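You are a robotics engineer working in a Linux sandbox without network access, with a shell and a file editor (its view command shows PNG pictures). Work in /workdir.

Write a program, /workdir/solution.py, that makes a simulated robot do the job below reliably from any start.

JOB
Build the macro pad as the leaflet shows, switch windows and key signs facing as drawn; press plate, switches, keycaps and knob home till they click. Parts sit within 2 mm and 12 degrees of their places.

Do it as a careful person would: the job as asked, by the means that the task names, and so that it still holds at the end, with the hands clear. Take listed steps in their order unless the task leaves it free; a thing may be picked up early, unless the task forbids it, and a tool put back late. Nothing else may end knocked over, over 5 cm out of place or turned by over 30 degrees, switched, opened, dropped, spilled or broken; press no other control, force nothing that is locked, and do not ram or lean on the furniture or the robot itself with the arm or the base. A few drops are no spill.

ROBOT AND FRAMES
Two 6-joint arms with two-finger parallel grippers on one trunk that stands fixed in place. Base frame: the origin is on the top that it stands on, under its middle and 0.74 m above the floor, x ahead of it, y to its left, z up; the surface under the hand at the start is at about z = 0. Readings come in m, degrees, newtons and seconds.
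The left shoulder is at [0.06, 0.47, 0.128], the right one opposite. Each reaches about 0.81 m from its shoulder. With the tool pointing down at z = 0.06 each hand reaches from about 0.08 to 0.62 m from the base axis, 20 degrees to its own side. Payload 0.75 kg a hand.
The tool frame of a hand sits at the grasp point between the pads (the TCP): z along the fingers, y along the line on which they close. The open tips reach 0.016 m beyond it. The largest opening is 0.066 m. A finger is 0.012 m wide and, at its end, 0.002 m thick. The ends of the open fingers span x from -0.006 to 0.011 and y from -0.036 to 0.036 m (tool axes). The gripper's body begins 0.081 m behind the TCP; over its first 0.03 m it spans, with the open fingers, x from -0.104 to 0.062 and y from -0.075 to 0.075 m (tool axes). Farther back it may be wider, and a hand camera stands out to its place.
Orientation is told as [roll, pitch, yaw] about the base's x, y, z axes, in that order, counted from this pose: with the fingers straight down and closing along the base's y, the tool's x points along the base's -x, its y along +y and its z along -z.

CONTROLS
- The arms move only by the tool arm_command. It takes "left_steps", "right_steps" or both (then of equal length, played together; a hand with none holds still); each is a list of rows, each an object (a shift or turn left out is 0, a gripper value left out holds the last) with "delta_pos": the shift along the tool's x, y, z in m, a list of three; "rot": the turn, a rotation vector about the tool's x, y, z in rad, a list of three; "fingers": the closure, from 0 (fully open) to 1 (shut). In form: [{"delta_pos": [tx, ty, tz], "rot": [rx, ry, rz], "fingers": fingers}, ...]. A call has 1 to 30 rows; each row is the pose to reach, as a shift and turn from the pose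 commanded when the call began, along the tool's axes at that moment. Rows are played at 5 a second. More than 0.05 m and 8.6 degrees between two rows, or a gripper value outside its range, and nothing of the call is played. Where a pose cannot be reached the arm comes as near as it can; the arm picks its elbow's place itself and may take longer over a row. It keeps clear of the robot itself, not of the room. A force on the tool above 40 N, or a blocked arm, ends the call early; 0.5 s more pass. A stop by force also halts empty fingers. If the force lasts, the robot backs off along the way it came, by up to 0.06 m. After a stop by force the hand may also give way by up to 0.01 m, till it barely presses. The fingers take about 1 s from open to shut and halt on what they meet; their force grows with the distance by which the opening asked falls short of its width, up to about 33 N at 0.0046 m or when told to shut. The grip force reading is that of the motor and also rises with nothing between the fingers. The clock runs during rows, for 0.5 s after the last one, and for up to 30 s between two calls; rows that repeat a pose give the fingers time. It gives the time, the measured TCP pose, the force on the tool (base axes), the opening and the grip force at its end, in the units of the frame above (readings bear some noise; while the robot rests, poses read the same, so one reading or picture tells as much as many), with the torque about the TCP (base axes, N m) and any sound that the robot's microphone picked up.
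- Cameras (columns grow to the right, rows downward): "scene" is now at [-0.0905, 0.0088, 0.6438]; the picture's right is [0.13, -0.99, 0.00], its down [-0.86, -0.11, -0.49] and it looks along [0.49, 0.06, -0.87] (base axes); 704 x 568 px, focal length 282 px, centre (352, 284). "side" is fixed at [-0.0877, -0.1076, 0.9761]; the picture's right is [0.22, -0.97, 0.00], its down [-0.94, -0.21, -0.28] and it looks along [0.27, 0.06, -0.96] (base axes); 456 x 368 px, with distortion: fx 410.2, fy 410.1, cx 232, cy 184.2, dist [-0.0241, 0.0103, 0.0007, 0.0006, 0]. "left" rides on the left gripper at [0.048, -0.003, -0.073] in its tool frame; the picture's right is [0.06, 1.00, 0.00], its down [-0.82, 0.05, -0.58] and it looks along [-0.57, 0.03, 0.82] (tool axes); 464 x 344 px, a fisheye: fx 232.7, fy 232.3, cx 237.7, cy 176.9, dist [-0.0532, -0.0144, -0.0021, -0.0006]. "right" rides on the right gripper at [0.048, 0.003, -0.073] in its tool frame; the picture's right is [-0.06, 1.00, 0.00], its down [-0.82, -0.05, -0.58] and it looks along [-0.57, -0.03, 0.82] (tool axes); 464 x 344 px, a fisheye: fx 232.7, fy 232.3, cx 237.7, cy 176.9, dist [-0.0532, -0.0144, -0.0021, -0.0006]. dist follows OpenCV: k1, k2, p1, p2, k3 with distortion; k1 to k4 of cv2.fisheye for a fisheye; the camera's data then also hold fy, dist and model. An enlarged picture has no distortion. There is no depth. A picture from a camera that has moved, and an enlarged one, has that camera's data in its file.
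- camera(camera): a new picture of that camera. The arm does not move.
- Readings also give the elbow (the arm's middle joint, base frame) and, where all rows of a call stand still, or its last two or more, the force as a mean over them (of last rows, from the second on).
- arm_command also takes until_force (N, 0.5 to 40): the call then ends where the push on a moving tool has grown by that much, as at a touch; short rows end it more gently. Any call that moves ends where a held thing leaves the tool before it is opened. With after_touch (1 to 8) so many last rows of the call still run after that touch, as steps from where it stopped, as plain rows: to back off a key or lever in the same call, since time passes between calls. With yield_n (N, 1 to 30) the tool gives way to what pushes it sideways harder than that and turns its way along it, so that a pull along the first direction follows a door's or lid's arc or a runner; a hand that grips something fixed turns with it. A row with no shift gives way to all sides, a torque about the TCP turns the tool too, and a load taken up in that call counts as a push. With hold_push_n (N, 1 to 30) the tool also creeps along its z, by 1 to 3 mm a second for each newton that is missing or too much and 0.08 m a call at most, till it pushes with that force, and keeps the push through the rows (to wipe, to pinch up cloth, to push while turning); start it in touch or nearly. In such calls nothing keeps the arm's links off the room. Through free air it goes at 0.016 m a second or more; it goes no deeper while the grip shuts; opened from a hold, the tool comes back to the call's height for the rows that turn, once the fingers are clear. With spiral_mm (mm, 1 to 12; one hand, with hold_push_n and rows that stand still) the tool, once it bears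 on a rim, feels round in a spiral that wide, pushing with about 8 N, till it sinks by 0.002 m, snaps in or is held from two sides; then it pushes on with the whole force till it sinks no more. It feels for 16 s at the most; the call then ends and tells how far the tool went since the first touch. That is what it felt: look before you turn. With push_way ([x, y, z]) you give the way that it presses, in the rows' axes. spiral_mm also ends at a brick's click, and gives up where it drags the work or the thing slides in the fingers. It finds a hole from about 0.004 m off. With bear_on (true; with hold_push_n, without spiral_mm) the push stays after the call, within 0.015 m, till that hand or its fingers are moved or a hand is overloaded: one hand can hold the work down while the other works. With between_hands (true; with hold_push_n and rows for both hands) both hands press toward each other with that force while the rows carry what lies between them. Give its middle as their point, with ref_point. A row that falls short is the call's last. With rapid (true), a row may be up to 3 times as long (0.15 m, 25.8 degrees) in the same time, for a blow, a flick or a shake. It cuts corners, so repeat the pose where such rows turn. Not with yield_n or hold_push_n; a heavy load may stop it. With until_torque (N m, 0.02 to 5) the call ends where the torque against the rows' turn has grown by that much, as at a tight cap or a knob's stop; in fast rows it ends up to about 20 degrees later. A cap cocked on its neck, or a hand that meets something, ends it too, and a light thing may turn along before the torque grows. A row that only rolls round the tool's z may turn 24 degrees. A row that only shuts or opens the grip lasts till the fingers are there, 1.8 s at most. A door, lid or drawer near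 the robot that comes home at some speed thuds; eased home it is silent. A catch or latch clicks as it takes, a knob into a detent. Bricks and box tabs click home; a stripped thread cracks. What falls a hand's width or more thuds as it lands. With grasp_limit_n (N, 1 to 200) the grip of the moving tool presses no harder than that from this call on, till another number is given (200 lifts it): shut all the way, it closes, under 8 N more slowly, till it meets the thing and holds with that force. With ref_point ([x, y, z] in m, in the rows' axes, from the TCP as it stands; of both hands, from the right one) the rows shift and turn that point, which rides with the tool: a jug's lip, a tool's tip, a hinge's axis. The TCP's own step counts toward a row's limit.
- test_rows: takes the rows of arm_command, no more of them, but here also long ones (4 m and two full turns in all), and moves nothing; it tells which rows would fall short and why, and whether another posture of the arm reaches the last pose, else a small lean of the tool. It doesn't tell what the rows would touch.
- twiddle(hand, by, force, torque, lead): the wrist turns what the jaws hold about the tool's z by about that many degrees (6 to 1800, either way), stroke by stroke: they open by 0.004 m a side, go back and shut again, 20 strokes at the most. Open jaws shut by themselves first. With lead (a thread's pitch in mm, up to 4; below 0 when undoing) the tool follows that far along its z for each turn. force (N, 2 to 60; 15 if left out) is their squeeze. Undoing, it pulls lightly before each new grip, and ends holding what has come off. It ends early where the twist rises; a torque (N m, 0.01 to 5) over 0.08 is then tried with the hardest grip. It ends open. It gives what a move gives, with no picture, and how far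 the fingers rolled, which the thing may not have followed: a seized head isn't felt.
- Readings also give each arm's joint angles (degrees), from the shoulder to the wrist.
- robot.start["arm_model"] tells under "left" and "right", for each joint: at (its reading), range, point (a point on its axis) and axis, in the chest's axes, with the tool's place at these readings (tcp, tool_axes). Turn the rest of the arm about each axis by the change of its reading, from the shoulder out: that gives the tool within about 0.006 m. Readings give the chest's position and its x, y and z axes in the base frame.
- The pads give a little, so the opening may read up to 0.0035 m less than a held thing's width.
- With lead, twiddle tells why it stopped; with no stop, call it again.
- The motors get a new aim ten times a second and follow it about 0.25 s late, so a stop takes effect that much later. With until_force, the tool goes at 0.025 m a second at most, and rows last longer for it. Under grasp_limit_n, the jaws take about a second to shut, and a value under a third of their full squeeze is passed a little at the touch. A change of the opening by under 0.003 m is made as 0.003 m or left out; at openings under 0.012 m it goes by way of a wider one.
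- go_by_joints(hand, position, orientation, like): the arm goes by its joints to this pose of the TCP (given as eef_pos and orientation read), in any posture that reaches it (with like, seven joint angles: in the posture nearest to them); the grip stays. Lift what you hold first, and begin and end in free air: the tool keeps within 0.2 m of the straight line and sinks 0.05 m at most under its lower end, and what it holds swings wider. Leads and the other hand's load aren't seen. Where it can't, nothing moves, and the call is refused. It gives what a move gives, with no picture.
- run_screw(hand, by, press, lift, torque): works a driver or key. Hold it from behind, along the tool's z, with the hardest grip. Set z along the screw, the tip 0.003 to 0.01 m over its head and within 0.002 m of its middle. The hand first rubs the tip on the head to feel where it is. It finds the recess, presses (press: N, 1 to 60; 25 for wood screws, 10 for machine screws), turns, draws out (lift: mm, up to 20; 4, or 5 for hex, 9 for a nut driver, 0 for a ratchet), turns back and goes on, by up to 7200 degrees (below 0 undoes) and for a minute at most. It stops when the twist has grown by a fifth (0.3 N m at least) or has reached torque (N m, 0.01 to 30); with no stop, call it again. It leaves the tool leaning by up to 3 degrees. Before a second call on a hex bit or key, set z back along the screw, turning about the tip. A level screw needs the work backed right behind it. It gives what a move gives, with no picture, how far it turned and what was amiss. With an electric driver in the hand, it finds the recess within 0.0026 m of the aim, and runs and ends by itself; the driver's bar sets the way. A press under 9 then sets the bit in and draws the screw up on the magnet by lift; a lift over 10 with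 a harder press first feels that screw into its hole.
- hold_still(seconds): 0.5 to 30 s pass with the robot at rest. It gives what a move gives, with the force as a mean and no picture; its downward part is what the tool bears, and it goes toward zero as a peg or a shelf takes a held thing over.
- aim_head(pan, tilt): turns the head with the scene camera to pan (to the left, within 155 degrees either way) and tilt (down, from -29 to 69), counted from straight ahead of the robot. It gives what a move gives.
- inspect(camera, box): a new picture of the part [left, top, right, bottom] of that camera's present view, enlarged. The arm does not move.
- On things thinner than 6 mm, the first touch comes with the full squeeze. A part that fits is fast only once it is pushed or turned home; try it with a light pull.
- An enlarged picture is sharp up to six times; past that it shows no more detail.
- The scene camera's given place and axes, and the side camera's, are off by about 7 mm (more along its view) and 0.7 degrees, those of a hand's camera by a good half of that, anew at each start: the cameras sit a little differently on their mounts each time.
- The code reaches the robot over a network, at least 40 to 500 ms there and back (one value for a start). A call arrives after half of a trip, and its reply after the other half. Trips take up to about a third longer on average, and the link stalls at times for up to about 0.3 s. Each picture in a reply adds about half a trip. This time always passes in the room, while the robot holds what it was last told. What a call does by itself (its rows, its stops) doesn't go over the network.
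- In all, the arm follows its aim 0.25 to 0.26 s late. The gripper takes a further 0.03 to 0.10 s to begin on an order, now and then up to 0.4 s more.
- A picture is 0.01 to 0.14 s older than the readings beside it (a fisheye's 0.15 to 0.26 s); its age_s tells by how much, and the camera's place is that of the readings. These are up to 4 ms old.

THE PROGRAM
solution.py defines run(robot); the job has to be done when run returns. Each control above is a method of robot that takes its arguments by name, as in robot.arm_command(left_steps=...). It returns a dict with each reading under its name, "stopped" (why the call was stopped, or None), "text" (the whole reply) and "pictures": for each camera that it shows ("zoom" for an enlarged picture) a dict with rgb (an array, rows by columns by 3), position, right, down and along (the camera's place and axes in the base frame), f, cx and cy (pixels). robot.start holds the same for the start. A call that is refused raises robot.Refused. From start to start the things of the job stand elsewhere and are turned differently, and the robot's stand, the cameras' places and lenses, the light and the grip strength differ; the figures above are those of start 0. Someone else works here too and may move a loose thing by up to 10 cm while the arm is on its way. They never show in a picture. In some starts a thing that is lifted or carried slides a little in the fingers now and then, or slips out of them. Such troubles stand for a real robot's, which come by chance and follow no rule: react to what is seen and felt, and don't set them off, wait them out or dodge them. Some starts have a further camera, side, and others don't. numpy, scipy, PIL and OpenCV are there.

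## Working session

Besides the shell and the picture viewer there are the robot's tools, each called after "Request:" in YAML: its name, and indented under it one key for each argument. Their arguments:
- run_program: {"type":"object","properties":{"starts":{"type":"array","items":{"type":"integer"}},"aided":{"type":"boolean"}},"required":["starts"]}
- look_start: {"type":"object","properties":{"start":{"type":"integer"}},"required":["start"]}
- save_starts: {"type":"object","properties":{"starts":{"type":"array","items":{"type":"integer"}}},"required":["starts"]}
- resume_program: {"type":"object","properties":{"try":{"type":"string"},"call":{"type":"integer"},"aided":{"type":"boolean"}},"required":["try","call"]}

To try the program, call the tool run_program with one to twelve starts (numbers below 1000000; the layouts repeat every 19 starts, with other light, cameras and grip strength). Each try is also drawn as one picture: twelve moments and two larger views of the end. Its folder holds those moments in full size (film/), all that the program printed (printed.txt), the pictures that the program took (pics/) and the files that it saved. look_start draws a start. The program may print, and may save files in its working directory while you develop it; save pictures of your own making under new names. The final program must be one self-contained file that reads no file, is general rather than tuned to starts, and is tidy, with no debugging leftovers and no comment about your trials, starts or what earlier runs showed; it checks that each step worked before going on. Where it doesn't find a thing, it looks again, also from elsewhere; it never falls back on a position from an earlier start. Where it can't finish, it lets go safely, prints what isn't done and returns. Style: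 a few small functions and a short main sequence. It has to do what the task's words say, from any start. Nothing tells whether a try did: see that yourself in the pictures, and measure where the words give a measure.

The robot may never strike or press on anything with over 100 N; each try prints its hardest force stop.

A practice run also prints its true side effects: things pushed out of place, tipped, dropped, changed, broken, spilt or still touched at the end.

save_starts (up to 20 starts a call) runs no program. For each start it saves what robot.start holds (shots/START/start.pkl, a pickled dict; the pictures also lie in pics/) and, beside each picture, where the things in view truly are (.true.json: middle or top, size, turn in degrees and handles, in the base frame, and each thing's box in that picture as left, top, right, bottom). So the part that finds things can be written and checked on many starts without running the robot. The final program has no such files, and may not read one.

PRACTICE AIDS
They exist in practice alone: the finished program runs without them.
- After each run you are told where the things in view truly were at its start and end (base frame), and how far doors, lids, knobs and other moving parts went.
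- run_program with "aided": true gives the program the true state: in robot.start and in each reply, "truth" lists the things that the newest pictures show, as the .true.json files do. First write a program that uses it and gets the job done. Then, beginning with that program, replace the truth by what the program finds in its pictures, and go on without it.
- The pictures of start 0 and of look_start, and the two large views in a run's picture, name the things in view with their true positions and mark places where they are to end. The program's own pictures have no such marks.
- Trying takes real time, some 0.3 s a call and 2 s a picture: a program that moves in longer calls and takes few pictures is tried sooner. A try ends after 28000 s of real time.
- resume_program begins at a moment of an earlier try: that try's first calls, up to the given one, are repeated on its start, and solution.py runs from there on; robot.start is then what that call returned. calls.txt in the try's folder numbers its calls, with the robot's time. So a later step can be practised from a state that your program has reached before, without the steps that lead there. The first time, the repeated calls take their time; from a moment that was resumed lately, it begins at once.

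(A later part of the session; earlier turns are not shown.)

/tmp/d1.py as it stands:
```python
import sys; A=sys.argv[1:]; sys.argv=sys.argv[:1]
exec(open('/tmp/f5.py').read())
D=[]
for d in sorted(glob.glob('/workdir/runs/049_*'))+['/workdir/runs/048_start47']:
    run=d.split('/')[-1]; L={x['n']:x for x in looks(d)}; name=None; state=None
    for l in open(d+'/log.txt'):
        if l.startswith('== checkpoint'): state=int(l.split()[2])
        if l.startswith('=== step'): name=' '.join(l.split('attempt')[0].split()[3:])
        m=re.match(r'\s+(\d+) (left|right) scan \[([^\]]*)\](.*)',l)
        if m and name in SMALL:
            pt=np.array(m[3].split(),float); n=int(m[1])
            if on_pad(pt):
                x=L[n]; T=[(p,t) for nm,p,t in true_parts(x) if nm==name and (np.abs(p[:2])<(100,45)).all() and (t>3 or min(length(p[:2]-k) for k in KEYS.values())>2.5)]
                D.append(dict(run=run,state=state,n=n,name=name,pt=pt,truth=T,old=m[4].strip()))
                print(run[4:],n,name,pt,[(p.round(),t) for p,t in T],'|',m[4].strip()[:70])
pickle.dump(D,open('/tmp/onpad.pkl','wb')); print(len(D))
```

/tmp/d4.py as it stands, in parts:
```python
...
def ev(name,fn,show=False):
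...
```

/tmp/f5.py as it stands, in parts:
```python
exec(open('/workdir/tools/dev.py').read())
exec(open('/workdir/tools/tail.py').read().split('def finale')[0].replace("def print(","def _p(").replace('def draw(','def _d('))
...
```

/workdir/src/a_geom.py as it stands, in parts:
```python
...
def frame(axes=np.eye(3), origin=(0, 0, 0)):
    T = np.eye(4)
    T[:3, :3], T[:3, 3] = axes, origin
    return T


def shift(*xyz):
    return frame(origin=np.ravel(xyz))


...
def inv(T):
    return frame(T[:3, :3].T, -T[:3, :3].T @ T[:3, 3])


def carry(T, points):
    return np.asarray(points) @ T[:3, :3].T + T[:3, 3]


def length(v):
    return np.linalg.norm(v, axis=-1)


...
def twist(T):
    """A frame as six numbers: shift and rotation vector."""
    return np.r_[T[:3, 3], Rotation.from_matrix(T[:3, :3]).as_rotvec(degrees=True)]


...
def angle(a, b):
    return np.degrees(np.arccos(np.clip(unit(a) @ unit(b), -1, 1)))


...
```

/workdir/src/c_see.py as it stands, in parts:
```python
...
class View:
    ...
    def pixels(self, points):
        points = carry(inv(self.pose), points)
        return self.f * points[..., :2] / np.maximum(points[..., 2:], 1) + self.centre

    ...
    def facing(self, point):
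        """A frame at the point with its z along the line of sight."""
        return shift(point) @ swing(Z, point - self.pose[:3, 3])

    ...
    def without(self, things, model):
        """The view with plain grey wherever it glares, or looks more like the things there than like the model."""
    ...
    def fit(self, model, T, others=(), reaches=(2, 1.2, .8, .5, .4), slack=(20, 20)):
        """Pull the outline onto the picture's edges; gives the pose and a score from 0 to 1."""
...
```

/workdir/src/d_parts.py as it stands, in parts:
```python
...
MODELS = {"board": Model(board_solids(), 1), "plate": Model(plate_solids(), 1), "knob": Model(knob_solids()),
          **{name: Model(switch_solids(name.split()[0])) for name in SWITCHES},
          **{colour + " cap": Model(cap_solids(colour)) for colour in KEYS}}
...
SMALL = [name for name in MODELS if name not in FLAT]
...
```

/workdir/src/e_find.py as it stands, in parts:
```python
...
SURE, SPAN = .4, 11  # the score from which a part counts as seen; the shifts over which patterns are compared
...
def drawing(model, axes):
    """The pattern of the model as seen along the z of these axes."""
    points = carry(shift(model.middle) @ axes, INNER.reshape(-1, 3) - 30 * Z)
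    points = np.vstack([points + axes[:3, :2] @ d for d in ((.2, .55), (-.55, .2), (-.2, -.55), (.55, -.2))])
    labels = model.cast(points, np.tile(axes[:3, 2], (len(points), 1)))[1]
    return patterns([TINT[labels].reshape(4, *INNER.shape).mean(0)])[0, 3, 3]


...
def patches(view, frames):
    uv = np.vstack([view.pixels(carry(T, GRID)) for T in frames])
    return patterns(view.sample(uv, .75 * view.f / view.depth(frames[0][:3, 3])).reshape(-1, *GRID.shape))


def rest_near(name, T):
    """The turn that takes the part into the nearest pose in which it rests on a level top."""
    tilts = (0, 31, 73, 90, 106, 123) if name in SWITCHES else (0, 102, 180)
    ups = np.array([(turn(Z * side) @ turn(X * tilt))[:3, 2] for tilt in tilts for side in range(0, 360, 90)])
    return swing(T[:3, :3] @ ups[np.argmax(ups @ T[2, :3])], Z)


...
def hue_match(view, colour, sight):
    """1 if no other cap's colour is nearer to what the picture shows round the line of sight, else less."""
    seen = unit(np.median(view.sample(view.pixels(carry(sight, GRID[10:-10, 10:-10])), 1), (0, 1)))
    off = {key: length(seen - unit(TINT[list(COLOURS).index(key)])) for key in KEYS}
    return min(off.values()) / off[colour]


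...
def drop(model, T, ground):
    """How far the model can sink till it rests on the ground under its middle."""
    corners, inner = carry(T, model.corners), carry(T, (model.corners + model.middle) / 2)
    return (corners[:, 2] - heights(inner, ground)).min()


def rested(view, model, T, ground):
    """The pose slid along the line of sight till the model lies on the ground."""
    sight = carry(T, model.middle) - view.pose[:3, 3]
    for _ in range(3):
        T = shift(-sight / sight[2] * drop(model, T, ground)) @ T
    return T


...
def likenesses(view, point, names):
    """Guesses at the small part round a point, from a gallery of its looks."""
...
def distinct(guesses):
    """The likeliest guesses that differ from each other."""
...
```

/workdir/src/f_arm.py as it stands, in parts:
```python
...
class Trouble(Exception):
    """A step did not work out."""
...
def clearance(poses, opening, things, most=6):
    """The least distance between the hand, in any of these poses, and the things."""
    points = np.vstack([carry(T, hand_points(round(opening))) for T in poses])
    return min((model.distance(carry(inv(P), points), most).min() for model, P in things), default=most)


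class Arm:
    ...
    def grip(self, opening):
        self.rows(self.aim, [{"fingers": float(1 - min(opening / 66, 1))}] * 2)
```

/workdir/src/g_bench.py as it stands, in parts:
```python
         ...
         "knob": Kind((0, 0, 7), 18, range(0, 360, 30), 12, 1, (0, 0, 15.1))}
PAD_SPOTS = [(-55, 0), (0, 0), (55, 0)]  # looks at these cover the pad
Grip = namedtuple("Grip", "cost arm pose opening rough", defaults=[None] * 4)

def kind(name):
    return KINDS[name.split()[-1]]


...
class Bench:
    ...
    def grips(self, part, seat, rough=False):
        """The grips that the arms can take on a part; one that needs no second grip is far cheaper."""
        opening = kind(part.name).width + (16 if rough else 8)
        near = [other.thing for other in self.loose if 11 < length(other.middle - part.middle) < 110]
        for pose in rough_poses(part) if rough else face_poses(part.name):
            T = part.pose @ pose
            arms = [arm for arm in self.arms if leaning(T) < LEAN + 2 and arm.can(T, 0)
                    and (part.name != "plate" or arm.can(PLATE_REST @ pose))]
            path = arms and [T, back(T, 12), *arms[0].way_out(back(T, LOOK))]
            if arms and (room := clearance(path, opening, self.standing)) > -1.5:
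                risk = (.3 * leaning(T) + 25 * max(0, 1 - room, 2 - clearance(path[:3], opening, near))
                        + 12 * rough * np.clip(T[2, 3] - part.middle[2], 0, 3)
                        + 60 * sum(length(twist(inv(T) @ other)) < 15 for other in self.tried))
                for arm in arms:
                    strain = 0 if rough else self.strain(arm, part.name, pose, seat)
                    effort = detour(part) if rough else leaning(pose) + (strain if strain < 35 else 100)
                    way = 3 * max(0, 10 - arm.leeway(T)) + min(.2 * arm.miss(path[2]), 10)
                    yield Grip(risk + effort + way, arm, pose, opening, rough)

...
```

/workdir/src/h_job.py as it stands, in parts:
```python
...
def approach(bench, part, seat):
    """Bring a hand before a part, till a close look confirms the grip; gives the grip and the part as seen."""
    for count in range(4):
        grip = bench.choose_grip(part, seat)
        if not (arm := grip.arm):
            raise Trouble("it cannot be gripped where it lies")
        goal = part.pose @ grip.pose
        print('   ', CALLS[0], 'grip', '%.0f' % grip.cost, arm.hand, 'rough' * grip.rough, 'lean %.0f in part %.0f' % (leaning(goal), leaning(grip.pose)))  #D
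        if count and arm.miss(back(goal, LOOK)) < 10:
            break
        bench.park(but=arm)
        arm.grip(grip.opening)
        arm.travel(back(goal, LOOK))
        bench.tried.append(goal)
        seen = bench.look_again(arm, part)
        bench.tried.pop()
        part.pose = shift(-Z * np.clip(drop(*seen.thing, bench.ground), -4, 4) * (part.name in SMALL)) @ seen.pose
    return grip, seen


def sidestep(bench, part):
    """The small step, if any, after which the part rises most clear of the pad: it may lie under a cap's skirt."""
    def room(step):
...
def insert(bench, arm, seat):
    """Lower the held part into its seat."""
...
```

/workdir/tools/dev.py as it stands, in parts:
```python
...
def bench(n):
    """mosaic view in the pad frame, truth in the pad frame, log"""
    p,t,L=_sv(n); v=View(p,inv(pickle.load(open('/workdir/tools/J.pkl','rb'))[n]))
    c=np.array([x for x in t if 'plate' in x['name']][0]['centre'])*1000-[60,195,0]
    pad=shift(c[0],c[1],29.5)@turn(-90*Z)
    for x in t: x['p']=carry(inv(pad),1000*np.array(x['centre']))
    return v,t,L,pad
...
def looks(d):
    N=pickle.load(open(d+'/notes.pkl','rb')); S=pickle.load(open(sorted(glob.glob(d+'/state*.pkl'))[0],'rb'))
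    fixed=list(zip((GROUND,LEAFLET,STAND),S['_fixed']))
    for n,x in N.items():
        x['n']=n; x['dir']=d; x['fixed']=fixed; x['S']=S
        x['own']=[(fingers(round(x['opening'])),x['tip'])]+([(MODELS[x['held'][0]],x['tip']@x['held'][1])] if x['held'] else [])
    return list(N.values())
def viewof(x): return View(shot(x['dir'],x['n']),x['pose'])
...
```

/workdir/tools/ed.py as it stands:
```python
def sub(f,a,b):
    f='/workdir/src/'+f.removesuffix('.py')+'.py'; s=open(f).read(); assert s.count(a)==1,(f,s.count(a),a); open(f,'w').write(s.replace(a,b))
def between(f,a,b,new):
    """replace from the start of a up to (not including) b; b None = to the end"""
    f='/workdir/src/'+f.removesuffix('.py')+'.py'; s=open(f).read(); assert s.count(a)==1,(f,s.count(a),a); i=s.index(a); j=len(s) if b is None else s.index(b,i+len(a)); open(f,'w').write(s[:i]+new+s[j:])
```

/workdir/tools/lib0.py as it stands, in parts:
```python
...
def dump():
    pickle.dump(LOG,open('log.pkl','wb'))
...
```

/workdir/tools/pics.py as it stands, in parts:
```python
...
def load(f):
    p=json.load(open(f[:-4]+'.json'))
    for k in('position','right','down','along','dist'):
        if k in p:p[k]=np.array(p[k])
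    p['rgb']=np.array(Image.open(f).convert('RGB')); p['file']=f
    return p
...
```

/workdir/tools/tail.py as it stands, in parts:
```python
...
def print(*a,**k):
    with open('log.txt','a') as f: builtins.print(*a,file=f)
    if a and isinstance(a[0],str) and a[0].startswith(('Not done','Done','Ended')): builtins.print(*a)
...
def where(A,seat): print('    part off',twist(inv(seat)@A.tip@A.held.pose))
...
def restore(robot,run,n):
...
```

```bash
cd /workdir && cat > /tmp/ed4.py <<'E'
import sys; sys.path.insert(0,'/workdir/tools')
from ed import *
sub('h_job','''        part.pose = shift(-Z * np.clip(drop(*seen.thing, bench.ground), -4, 4) * (part.name in SMALL)) @ seen.pose
    return grip, seen
''','''        part.pose = shift(-Z * np.clip(drop(*seen.thing, bench.ground), -4, 4) * (part.name in SMALL)) @ seen.pose
    if length(twist(inv(goal) @ seen.pose @ grip.pose)) > 15:
        bench.tried.append(goal)
        raise Trouble("the looks at it do not agree")
    return grip, seen
''')
sub('g_bench','''PAD_SPOTS = [(-55, 0), (0, 0), (55, 0)]  # looks at these cover the pad
''','''PAD_SPOTS = [(x, y) for y in (0, 55) for x in (-55, 0, 55)]  # on the pad and in its lee the head's camera sees nothing
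''')
sub('g_bench','''            if arms and (room := clearance(path, opening, self.standing)) > -1.5:
''','''            shut = clearance([T], kind(part.name).width, self.standing) if arms and rough else 6
            if arms and (room := min(shut, clearance(path, opening, self.standing))) > -1.5:
''')
E
python3 /tmp/ed4.py; sed -i 's#runs/049_\*.))+\[./workdir/runs/048_start47.\]#runs/049_*'"'"')+glob.glob('"'"'/workdir/runs/050_*'"'"'))#' /tmp/d1.py; grep -n "glob" /tmp/d1.py; python3 /tmp/d1.py > /tmp/o.txt; tail -n 1 /tmp/o.txt; grep -c yellow /tmp/o.txt
cat > /tmp/y1.py <<'E'
import sys; A=sys.argv[1:]; sys.argv=sys.argv[:1]
exec(open('/tmp/f5.py').read())
cv2.setNumThreads(1)
D=[d for d in pickle.load(open('/tmp/onpad.pkl','rb')) if d['name']=='yellow cap' and not (d['run']=='049_start29' and d['n']>1440)]; LL={}
D=[d for d in D if not d['truth'] or any(length(p[:2]-d['pt'][:2])<45 for p,t in d['truth']) or d['n']%3==0]
def corr(view,model,T):
    sight = view.facing(carry(T, model.middle))
    return drawing(model, frame((inv(T) @ sight)[:3, :3])) @ patches(view, [sight])[0, SPAN // 2, SPAN // 2]
out=[]
for d in D[int(A[0])::2]:
    if d['run'] not in LL: LL[d['run']]={x['n']:x for x in looks('/workdir/runs/'+d['run'])}
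    B=restore(R,d['run'],d['state']); x=LL[d['run']][d['n']]; raw=viewof(x); name=d['name']; model=MODELS[name]; own=x['own']; pt=d['pt']
    v=raw.without(B.ground+own,model); F=[]; t0=time.time()
    for dx,dy in product((0,-15,15,-30,30),repeat=2):
      p=pt+(dx,dy,0)
      if abs(p[1])>32: continue
      for tag,w in (('b',v),('r',raw)):
       for j,g in enumerate(distinct(likenesses(w,p,[name]))[:4]):
        T,e=raw.fit(model,g.pose,own,slack=(8,15))
        if e<.3: continue
        mid=carry(T,model.middle); sight=raw.facing(mid); rm=carry(rested(raw,model,T,B.ground),model.middle)
        m=np.zeros(raw.size[::-1],'u1'); cv2.fillConvexPoly(m,cv2.convexHull(raw.pixels(carry(T,model.corners)).round().astype('i4')),1)
        res=copy(raw); mm=m[...,None]; res.soft=np.where(mm,raw.soft,v.soft).astype('f4')
        f=dict(tag=tag,j=j,T=T,e=e,cb=corr(v,model,T),cr=corr(raw,model,T),cs=corr(res,model,T),hue=hue_match(raw,'yellow',sight),hueb=hue_match(v,'yellow',sight),rest=length(twist(rest_near(name,T))),mid=rm,tilt=angle(T[:3,2],Z),seatd=min([length(rm-p.middle) for p in B.built[2:]],default=99),dz=rm[2]-mid[2])
        f['true']=any(length(rm[:2]-p[:2])<4 and abs(f['tilt']-t)<14 for p,t in d['truth']); f['near']=any(length(rm[:2]-p[:2])<12 for p,t in d['truth'])
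        F.append(f)
    d['F']=F; out.append(d)
pickle.dump(out,open(f'/tmp/feat{A[0]}.pkl','wb'))
E
export OMP_NUM_THREADS=1 OPENBLAS_NUM_THREADS=1; (timeout 570 python3 /tmp/y1.py 0 > /tmp/o0.txt 2>&1 &  timeout 570 python3 /tmp/y1.py 1 > /tmp/o1.txt 2>&1; wait); cat /tmp/o0.txt /tmp/o1.txt
cat > /tmp/d5.py <<'E'
import sys; sys.path.insert(0,'/tmp')
from d4 import *
print(len(D))
ev('cur',lambda f:f['e']*f['cb']*1.25*f['hueb']/f['hue'])
ev('cb rawhue',lambda f:f['e']*f['cb']*1.25)
ev('raw',lambda f:f['e']*f['cr']*(f['tag']=='r'))
ev('raw both',lambda f:f['e']*f['cr'])
ev('max',lambda f:f['e']*max(f['cr'],f['cb'])*1.25)
ev('cs',lambda f:f['e']*f['cs'],True)
E
python3 /tmp/d5.py
```

```text
4:for d in sorted(glob.glob('/workdir/runs/049_*')+glob.glob('/workdir/runs/050_*')):
388
61
47
cur          pos q10 0.02 q25 0.03 med 0.11 >.4: 6/31 wrongpose 6 neg top [0.01 0.01 0.01 0.01 0.01 0.01] pos>neg3 28
cb rawhue    pos q10 0.25 q25 0.46 med 0.60 >.4: 24/31 wrongpose 1 neg top [0.11 0.12 0.13 0.13 0.14 0.15] pos>neg3 30
raw          pos q10 0.00 q25 0.00 med 0.26 >.4: 1/31 wrongpose 10 neg top [0.28 0.28 0.28 0.28 0.29 0.3 ] pos>neg3 11
raw both     pos q10 0.20 q25 0.25 med 0.30 >.4: 1/31 wrongpose 5 neg top [0.28 0.28 0.28 0.28 0.29 0.3 ] pos>neg3 16
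max          pos q10 0.33 q25 0.46 med 0.60 >.4: 24/31 wrongpose 2 neg top [0.35 0.35 0.35 0.35 0.36 0.37] pos>neg3 26
    26 1432 yellow cap true 0.57 wrong 0.32 neg 0.52
    26 1440 yellow cap true 0.60 wrong 0.50 neg 0.48
    26 1469 yellow cap true 0.00 wrong 0.00 neg 0.50
    29 1398 yellow cap true 0.54 wrong 0.34 neg 0.56
    29 1402 yellow cap true 0.70 wrong 0.26 neg 0.55
    29 1406 yellow cap true 0.68 wrong 0.28 neg 0.48
    29 1425 yellow cap true 0.70 wrong 0.39 neg 0.42
    21 1580 yellow cap true 0.57 wrong 0.42 neg 0.46
    21 1584 yellow cap true 0.76 wrong 0.56 neg 0.58
    21 1588 yellow cap true 0.67 wrong 0.60 neg 0.48
    21 1610 yellow cap true 0.56 wrong 0.47 neg 0.59
    21 1614 yellow cap true 0.68 wrong 0.59 neg 0.53
    21 1674 yellow cap true 0.76 wrong 0.45 neg 0.57
    21 1678 yellow cap true 0.00 wrong 0.48 neg 0.50
    21 1825 yellow cap true 0.69 wrong 0.60 neg 0.57
    21 1845 yellow cap true 0.00 wrong 0.00 neg 0.55
    27 1653 yellow cap true 0.53 wrong 0.35 neg 0.44
    27 1657 yellow cap true 0.76 wrong 0.03 neg 0.57
    27 1661 yellow cap true 0.64 wrong 0.35 neg 0.50
    27 1665 yellow cap true 0.00 wrong 0.00 neg 0.53
    27 1682 yellow cap true 0.76 wrong 0.03 neg 0.52
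    27 1686 yellow cap true 0.57 wrong 0.43 neg 0.55
    27 1739 yellow cap true 0.74 wrong 0.00 neg 0.56
    27 1743 yellow cap true 0.59 wrong 0.45 neg 0.53
    27 1865 yellow cap true 0.67 wrong 0.41 neg 0.40
    27 1869 yellow cap true 0.00 wrong 0.00 neg 0.59
    29 1639 yellow cap true 0.60 wrong 0.33 neg 0.55
    29 1643 yellow cap true 0.72 wrong 0.22 neg 0.54
    29 1658 yellow cap true 0.59 wrong 0.25 neg 0.49
    29 1662 yellow cap true 0.00 wrong 0.00 neg 0.52
    29 1666 yellow cap true 0.73 wrong 0.42 neg 0.54
    33 1813 yellow cap true 0.00 wrong 0.00 neg 0.51
    33 1862 yellow cap true 0.00 wrong 0.00 neg 0.55
    33 1866 yellow cap true 0.00 wrong 0.00 neg 0.57
    33 1870 yellow cap true 0.00 wrong 0.00 neg 0.41
    35 1392 yellow cap true 0.64 wrong 0.47 neg 0.45
    35 1404 yellow cap true 0.72 wrong 0.45 neg 0.32
    35 1425 yellow cap true 0.00 wrong 0.00 neg 0.56
    35 1429 yellow cap true 0.45 wrong 0.41 neg 0.47
    35 1488 yellow cap true 0.00 wrong 0.00 neg 0.45
    35 1492 yellow cap true 0.44 wrong 0.31 neg 0.29
    35 1650 yellow cap true 0.00 wrong 0.00 neg 0.45
    35 1670 yellow cap true 0.61 wrong 0.42 neg 0.45
    42 2085 yellow cap true 0.00 wrong 0.00 neg 0.52
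    42 2119 yellow cap true 0.00 wrong 0.00 neg 0.62
    42 2123 yellow cap true 0.00 wrong 0.00 neg 0.46
    42 2127 yellow cap true 0.00 wrong 0.00 neg 0.41
cs           pos q10 0.53 q25 0.57 med 0.64 >.4: 30/31 wrongpose 1 neg top [0.57 0.57 0.58 0.59 0.59 0.62] pos>neg3 22
```

```bash
cd /workdir; ls; ls old; wc -l src/*.py; cat tools/final.sh; cat tools/mk.sh
```

```text
old
pics
runs
shots
solution.py
src
start0
tools
src1
src10
src11
src12
src13
src14
src2
src3
src4
src5
src6
src7
src8
src9
   70 src/a_geom.py
   86 src/b_model.py
  146 src/c_see.py
  114 src/d_parts.py
  255 src/e_find.py
  261 src/f_arm.py
  294 src/g_bench.py
  283 src/h_job.py
 1509 total
#!/bin/bash
cd /workdir; cat src/*.py | grep -v '#D$' > solution.py; python3 -m pyflakes solution.py; python3 -c "import solution"; wc solution.py; awk 'length>125' solution.py | wc -l
#!/bin/bash
# mk.sh ["args of main"] : development build
cd /workdir; cat src/*.py tools/tail.py > solution.py; echo "def run(robot): main(robot${1:+,$1})" >> solution.py; python3 -m pyflakes solution.py 2>/dev/null | grep -v "redefin\|unused"; python3 -c "import solution"
```

```bash
cd /workdir; cat src/e_find.py
```

```text
# ---------------------------------------------------------------- recognising loose parts

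SURE, SPAN = .4, 11  # the score from which a part counts as seen; the shifts over which patterns are compared
GRID = np.stack(np.meshgrid(*[1.5 * (np.arange(19 + SPAN) - 9 - SPAN // 2 - .5)] * 2, [0]), -1)[:, :, 0]
INNER = GRID[2:-2, 2:-2]


@dataclass(eq=False)
class Part:
    name: str
    pose: np.ndarray
    score: float
    model = property(lambda self: MODELS[self.name])
    thing = property(lambda self: (self.model, self.pose))
    middle = property(lambda self: carry(self.pose, self.model.middle))


def patterns(patches):
    """Band-passed brightness and colour of square patches, for every shift of a window, as unit vectors."""
    patches = np.asarray(patches, "f4")
    bands = gaussian_filter(patches, (0, .6, .6, 0)) - gaussian_filter(patches, (0, 3, 3, 0))
    windows = np.lib.stride_tricks.sliding_window_view(bands, (20, 20), (1, 2))
    return unit(windows.reshape(*windows.shape[:3], -1))


def drawing(model, axes):
    """The pattern of the model as seen along the z of these axes."""
    points = carry(shift(model.middle) @ axes, INNER.reshape(-1, 3) - 30 * Z)
    points = np.vstack([points + axes[:3, :2] @ d for d in ((.2, .55), (-.55, .2), (-.2, -.55), (.55, -.2))])
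    labels = model.cast(points, np.tile(axes[:3, 2], (len(points), 1)))[1]
    return patterns([TINT[labels].reshape(4, *INNER.shape).mean(0)])[0, 3, 3]


@lru_cache(None)
def gallery(name, n=200):
    z, around = np.linspace(-1, 1, 2 * n + 1)[1::2], np.arange(n) * np.pi * (3 - 5 ** .5)
    axes = [swing(Z, (r * np.cos(a), r * np.sin(a), h)) for h, r, a in zip(z, np.sqrt(1 - z * z), around)]
    return axes, np.array([drawing(MODELS[name], a) for a in axes])


def patches(view, frames):
    uv = np.vstack([view.pixels(carry(T, GRID)) for T in frames])
    return patterns(view.sample(uv, .75 * view.f / view.depth(frames[0][:3, 3])).reshape(-1, *GRID.shape))


def rest_near(name, T):
    """The turn that takes the part into the nearest pose in which it rests on a level top."""
    tilts = (0, 31, 73, 90, 106, 123) if name in SWITCHES else (0, 102, 180)
    ups = np.array([(turn(Z * side) @ turn(X * tilt))[:3, 2] for tilt in tilts for side in range(0, 360, 90)])
    return swing(T[:3, :3] @ ups[np.argmax(ups @ T[2, :3])], Z)


def toppled(part):
    """The part as it comes to rest when it is let go."""
    rest = rest_near(part.name, part.pose) if part.name in SMALL else ORIGIN
    return Part(part.name, shift(part.middle) @ rest @ shift(-part.middle) @ part.pose, part.score)


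def hue_match(view, colour, sight):
    """1 if no other cap's colour is nearer to what the picture shows round the line of sight, else less."""
    seen = unit(np.median(view.sample(view.pixels(carry(sight, GRID[10:-10, 10:-10])), 1), (0, 1)))
    off = {key: length(seen - unit(TINT[list(COLOURS).index(key)])) for key in KEYS}
    return min(off.values()) / off[colour]


def matched(view, name, guess, others=(), model=None):
    """The small part fitted from this guess, scored by its outline, its likeness, its hue and how well it rests."""
    model = model or MODELS[name]
    T, score = (view.original or view).fit(model, guess, others, slack=(8, 15))
    sight = view.facing(carry(T, model.middle))
    score *= drawing(model, frame((inv(T) @ sight)[:3, :3])) @ patches(view, [sight])[0, SPAN // 2, SPAN // 2]
    if name.endswith("cap"):
        score *= hue_match(view, name.split()[0], sight)
    if view.original or model in LYING:  # here even a true match shows only in part
        score *= 1.25
    return Part(name, T, score * np.interp(length(twist(rest_near(name, T))), (4, 12), (1, .85)))


def quarters(T):
    return [T @ turn(Z * a) for a in range(0, 360, 90)]


def best(parts):
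    return max(parts, key=lambda part: part.score, default=None)


def apart(part, others, distance):
    return all(length(part.middle - other.middle) > distance for other in others)


def refit(view, part, reach, others):
    """The part fitted anew near where it is thought to be; a small one may turn out to face another way."""
    if part.name in FLAT:
        guesses = [part.pose @ turn(v) for v in product((0, -6, 6), (0, -6, 6), (0, -4, 4))]
        reaches = (5, 4, 3, 2, 1.2, .8, .5)
        return Part(part.name, *view.seek(part.model, guesses, reach, others, 6, reaches=reaches, slack=(10, 8)))
    ways = quarters(view.seek(part.model, [part.pose], reach, others, slack=(3, 2))[0])
    scores = [matched(view, part.name, T, others).score for T in ways] if part.name != "knob" else 0
    way = ways[np.argmax(np.multiply(scores, (1.1, 1, 1, 1)))]
    return Part(part.name, *view.fit(part.model, way, others, slack=(3, 2)))


def heights(points, things):
    """The height of the topmost thing under or over each point."""
    above, down = np.c_[points[:, :2], np.full(len(points), 99)], np.tile(-Z, (len(points), 1))
    return 99 - np.min([model.cast(carry(inv(T), above), down @ T[:3, :3])[0] for model, T in things], 0)


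def drop(model, T, ground):
    """How far the model can sink till it rests on the ground under its middle."""
    corners, inner = carry(T, model.corners), carry(T, (model.corners + model.middle) / 2)
    return (corners[:, 2] - heights(inner, ground)).min()


def rested(view, model, T, ground):
    """The pose slid along the line of sight till the model lies on the ground."""
    sight = carry(T, model.middle) - view.pose[:3, 3]
    for _ in range(3):
        T = shift(-sight / sight[2] * drop(model, T, ground)) @ T
    return T


def knurl(view, T):
    """How much more the knob's side changes round its axis than along it, as its ridges make it do."""
    x, y, _ = carry(inv(T), view.pose[:3, 3])
    side = [[(9 * np.cos(a), 9 * np.sin(a), z) for a in np.arctan2(y, x) + np.linspace(-.7, .7, 25)]
            for z in range(3, 12)]
    shade = view.sample(view.pixels(carry(T, side)), 1)[..., 0]
    return np.median(np.abs(np.diff(shade.mean(0)))) / (np.abs(np.diff(shade, axis=0)).mean() + .01 * shade.mean())


def knob_at(view, point, ground, others=()):
    """The knob near a point. It is a mirror, so only its edges tell and, where it lies, its ridges."""
    model, lying = MODELS["knob"], [turn(Z * a) @ turn(90 * X) for a in range(0, 180, 10)]
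    centred = shift(-model.middle)
    guesses = [shift(point) @ rest @ centred for rest in (ORIGIN, *lying)]
    for reach in (12, 5):
        slid = view.slide(model, [rested(view, model, T, ground) for T in guesses], reach, others)
        found = sorted(((T, score * (T[2, 2] > .5 or np.interp(knurl(view, T), (.3, 1.5), (.6, 1.1))))
                        for T, score in slid), key=lambda pair: -pair[1])
        guesses = [T for T, _ in found[:2]]
    T, score = found[0]
    far, near = sorted((T, T @ inv(centred) @ turn(180 * X) @ centred), key=lambda T: T[:3, 2] @ (T - view.pose)[:3, 3])
    return Part("knob", near if view.slide(BORE, [near], 2, others)[0][1] > .45 else far, 1.1 * score)


def white_cap_at(view, point, ground, others=()):
    """The white cap on its side near a point. Its shaded faces are as grey as the mat, which misleads the gallery."""
    guesses = [shift(point) @ turn(Z * a) @ turn(102 * X) @ shift(-LYING[0].middle) for a in range(0, 360, 10)]
    slid = view.slide(LYING[0], [rested(view, LYING[0], T, ground) for T in guesses], 10, others)
    return best(matched(view, "white cap", way, others, model)
                for T, _ in slid[:3] for way, model in zip(quarters(T), LYING))


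def likenesses(view, point, names):
    """Guesses at the small part round a point, from a gallery of its looks."""
    frames = [view.facing(point) @ turn(Z * roll) for roll in range(0, 360, 15)]
    seen = patches(view, frames).reshape(24 * SPAN ** 2, -1)
    for name in (name for name in names if name != "knob"):
        axes, drawn = gallery(name)
        match = (drawn @ seen.T).reshape(-1, SPAN ** 2)
        for k in np.argsort(-match.max(1))[:40]:
            v, u = 1.5 * (np.array(divmod(match[k].argmax(), SPAN)) - SPAN // 2)
            T, centred = frames[k % 24] @ shift(u, v, 0) @ inv(axes[k // 24]), shift(-MODELS[name].middle)
            rest, score = rest_near(name, T), match[k].max()
            yield Part(name, T @ centred, score - .1)
            yield Part(name, shift(T[:3, 3]) @ rest @ frame(T[:3, :3]) @ centred, score - length(twist(rest)) / 150)


def distinct(guesses):
    """The likeliest guesses that differ from each other."""
    kept = []
    for guess in sorted(guesses, key=lambda part: -part.score):
        if len(kept) < 7 and not any(other.name == guess.name and (
                other.pose * guess.pose)[:3, :3].sum(0).min() > .96 for other in kept):
            kept.append(guess)
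    return kept


def recognise(view, point, names, ground, others=(), expected=None):
    """The small part that best explains the picture round a point; an expected one is given the benefit of doubt."""
    found = [matched(view, guess.name, guess.pose, others)
             for source in (view, view.original) if source for guess in distinct(likenesses(source, point, names))]
    if expected and expected.name != "knob":
        guess, _ = view.slide(expected.model, quarters(expected.pose), 10, others)[0]
        found.append(matched(view, expected.name, guess, others))
        found[-1].score *= 1.15
    if names[0] == "white cap" and all(part.score < .6 for part in found):
        found.append(white_cap_at(view, point, ground, others))
    if "knob" in names and all(part.score < SURE for part in found):
        found.append(knob_at(view, point, ground, others))
    return best(found)


class Plan:
    """A picture laid out on a level plane, one cell to the mm."""

    def __init__(self, view, xs, ys, height=MAT):
        self.view, self.points = view, np.stack(np.meshgrid(np.arange(*xs), np.arange(*ys), [height]), -1)[:, :, 0]
        self.uv = view.pixels(self.points)
        self.colour = view.sample(self.uv, view.f / view.depth(self.points.mean((0, 1))))
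        self.free = ((self.uv > 30) & (self.uv < view.size - 30)).all(2)

    def hide(self, things):
        """Leave out the cells that show these things."""
        label = self.view.trace(things, self.uv[::2, ::2].reshape(-1, 2))[1].reshape(self.uv[::2, ::2].shape[:2])
        hidden = cv2.erode(cv2.dilate((label > 2).astype("u1"), np.ones((9, 9))), np.ones((7, 7)))
        self.free &= cv2.resize(hidden, self.free.shape[::-1]) == 0

    def hole_patterns(self, name):
        """Distinct level poses in which the eight key holes of the board or plate seem to lie, the likeliest first."""
        weights, size, contrast = FLAT[name]
        shade = (100 + 150 * self.colour @ np.linalg.solve(OPPONENT, weights)).astype("u1")
        holes = contrast(cv2.medianBlur(shade, size), shade).clip(5, 30) - 5.
        holes = cv2.GaussianBlur(holes * self.free, (0, 0), 2.5)
        holes, (h, w), found = np.pad(np.sqrt(holes), 90), holes.shape, []
        for yaw, stretch in product(range(0, 360, 3), np.arange(.88, 1.13, .04)):
            cells = (np.add(list(KEYS.values()), [[(0, 2)], [(9.5, 2)]]) * [stretch, 1]) @ turn(-yaw * Z)[:2, :2]
            on, between = (sum(holes[v:v + h:2, u:u + w:2] for u, v in row) for row in (cells + 90.5).astype(int))
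            k = np.unravel_index((on - between).argmax(), on.shape)
            found.append((on[k] - between[k], shift(self.points[::2, ::2][k]) @ turn(Z * yaw)))
        while found:
            yield (T := max(found, key=lambda pair: pair[0])[1])
            found = [pair for pair in found if length(twist(inv(T) @ pair[1])) > 30]

    def flat_part(self, name, others=()):
        """The board or the plate, fitted at one pattern of holes after another till it fits well."""
        found = []
        for T in islice(self.hole_patterns(name), 4):
            guesses = [T @ turn(Z * c) @ turn((a, b, 0))
                       for a in (-10, 0, 10) for b in (-12, -6, 0, 6, 12) for c in range(-6, 7, 2)]
            fitted = self.view.seek(MODELS[name], guesses, 6, others, 6, reaches=(3, 2, 1.5, 1, 1), slack=(8, 8))
            found += [part := Part(name, *fitted), refit(self.view, part, 6, others)]
            if best(found).score > .55:
                break
        return best(found)

    def small_parts(self, names, ground, others=(), most=50, first=(), expected=None):
        """What lies at the points named first and at the spots that stand out from their surroundings."""
        levels = (128 + 120 * (self.colour - [1, 0, 0])).clip(0, 255).astype("u1")
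        odd = np.minimum(length(cv2.absdiff(levels, cv2.medianBlur(levels, 45))) / 12, 1)
        lines = np.maximum(*(cv2.morphologyEx(odd, cv2.MORPH_OPEN, np.ones(k)) for k in ((1, 61), (61, 1))))
        odd, found = cv2.morphologyEx(odd - lines, cv2.MORPH_OPEN, np.ones((3, 3))).astype("f4"), []
        while len(found) < most:
            spots = cv2.GaussianBlur(odd * self.free, (0, 0), 5)
            if spots.max() < .2 and len(found) >= len(first):
                break
            point = first[len(found)] if len(found) < len(first) else self.points.reshape(-1, 3)[spots.argmax()]
            found.append(part := recognise(self.view, point, names, ground, others, None if found else expected))
            self.free &= length(self.points - point) > 8
            if part.score > SURE:
                self.hide([part.thing])
        found.sort(key=lambda part: -part.score)
        return [part for i, part in enumerate(found) if apart(part, found[:i], 11)]
```

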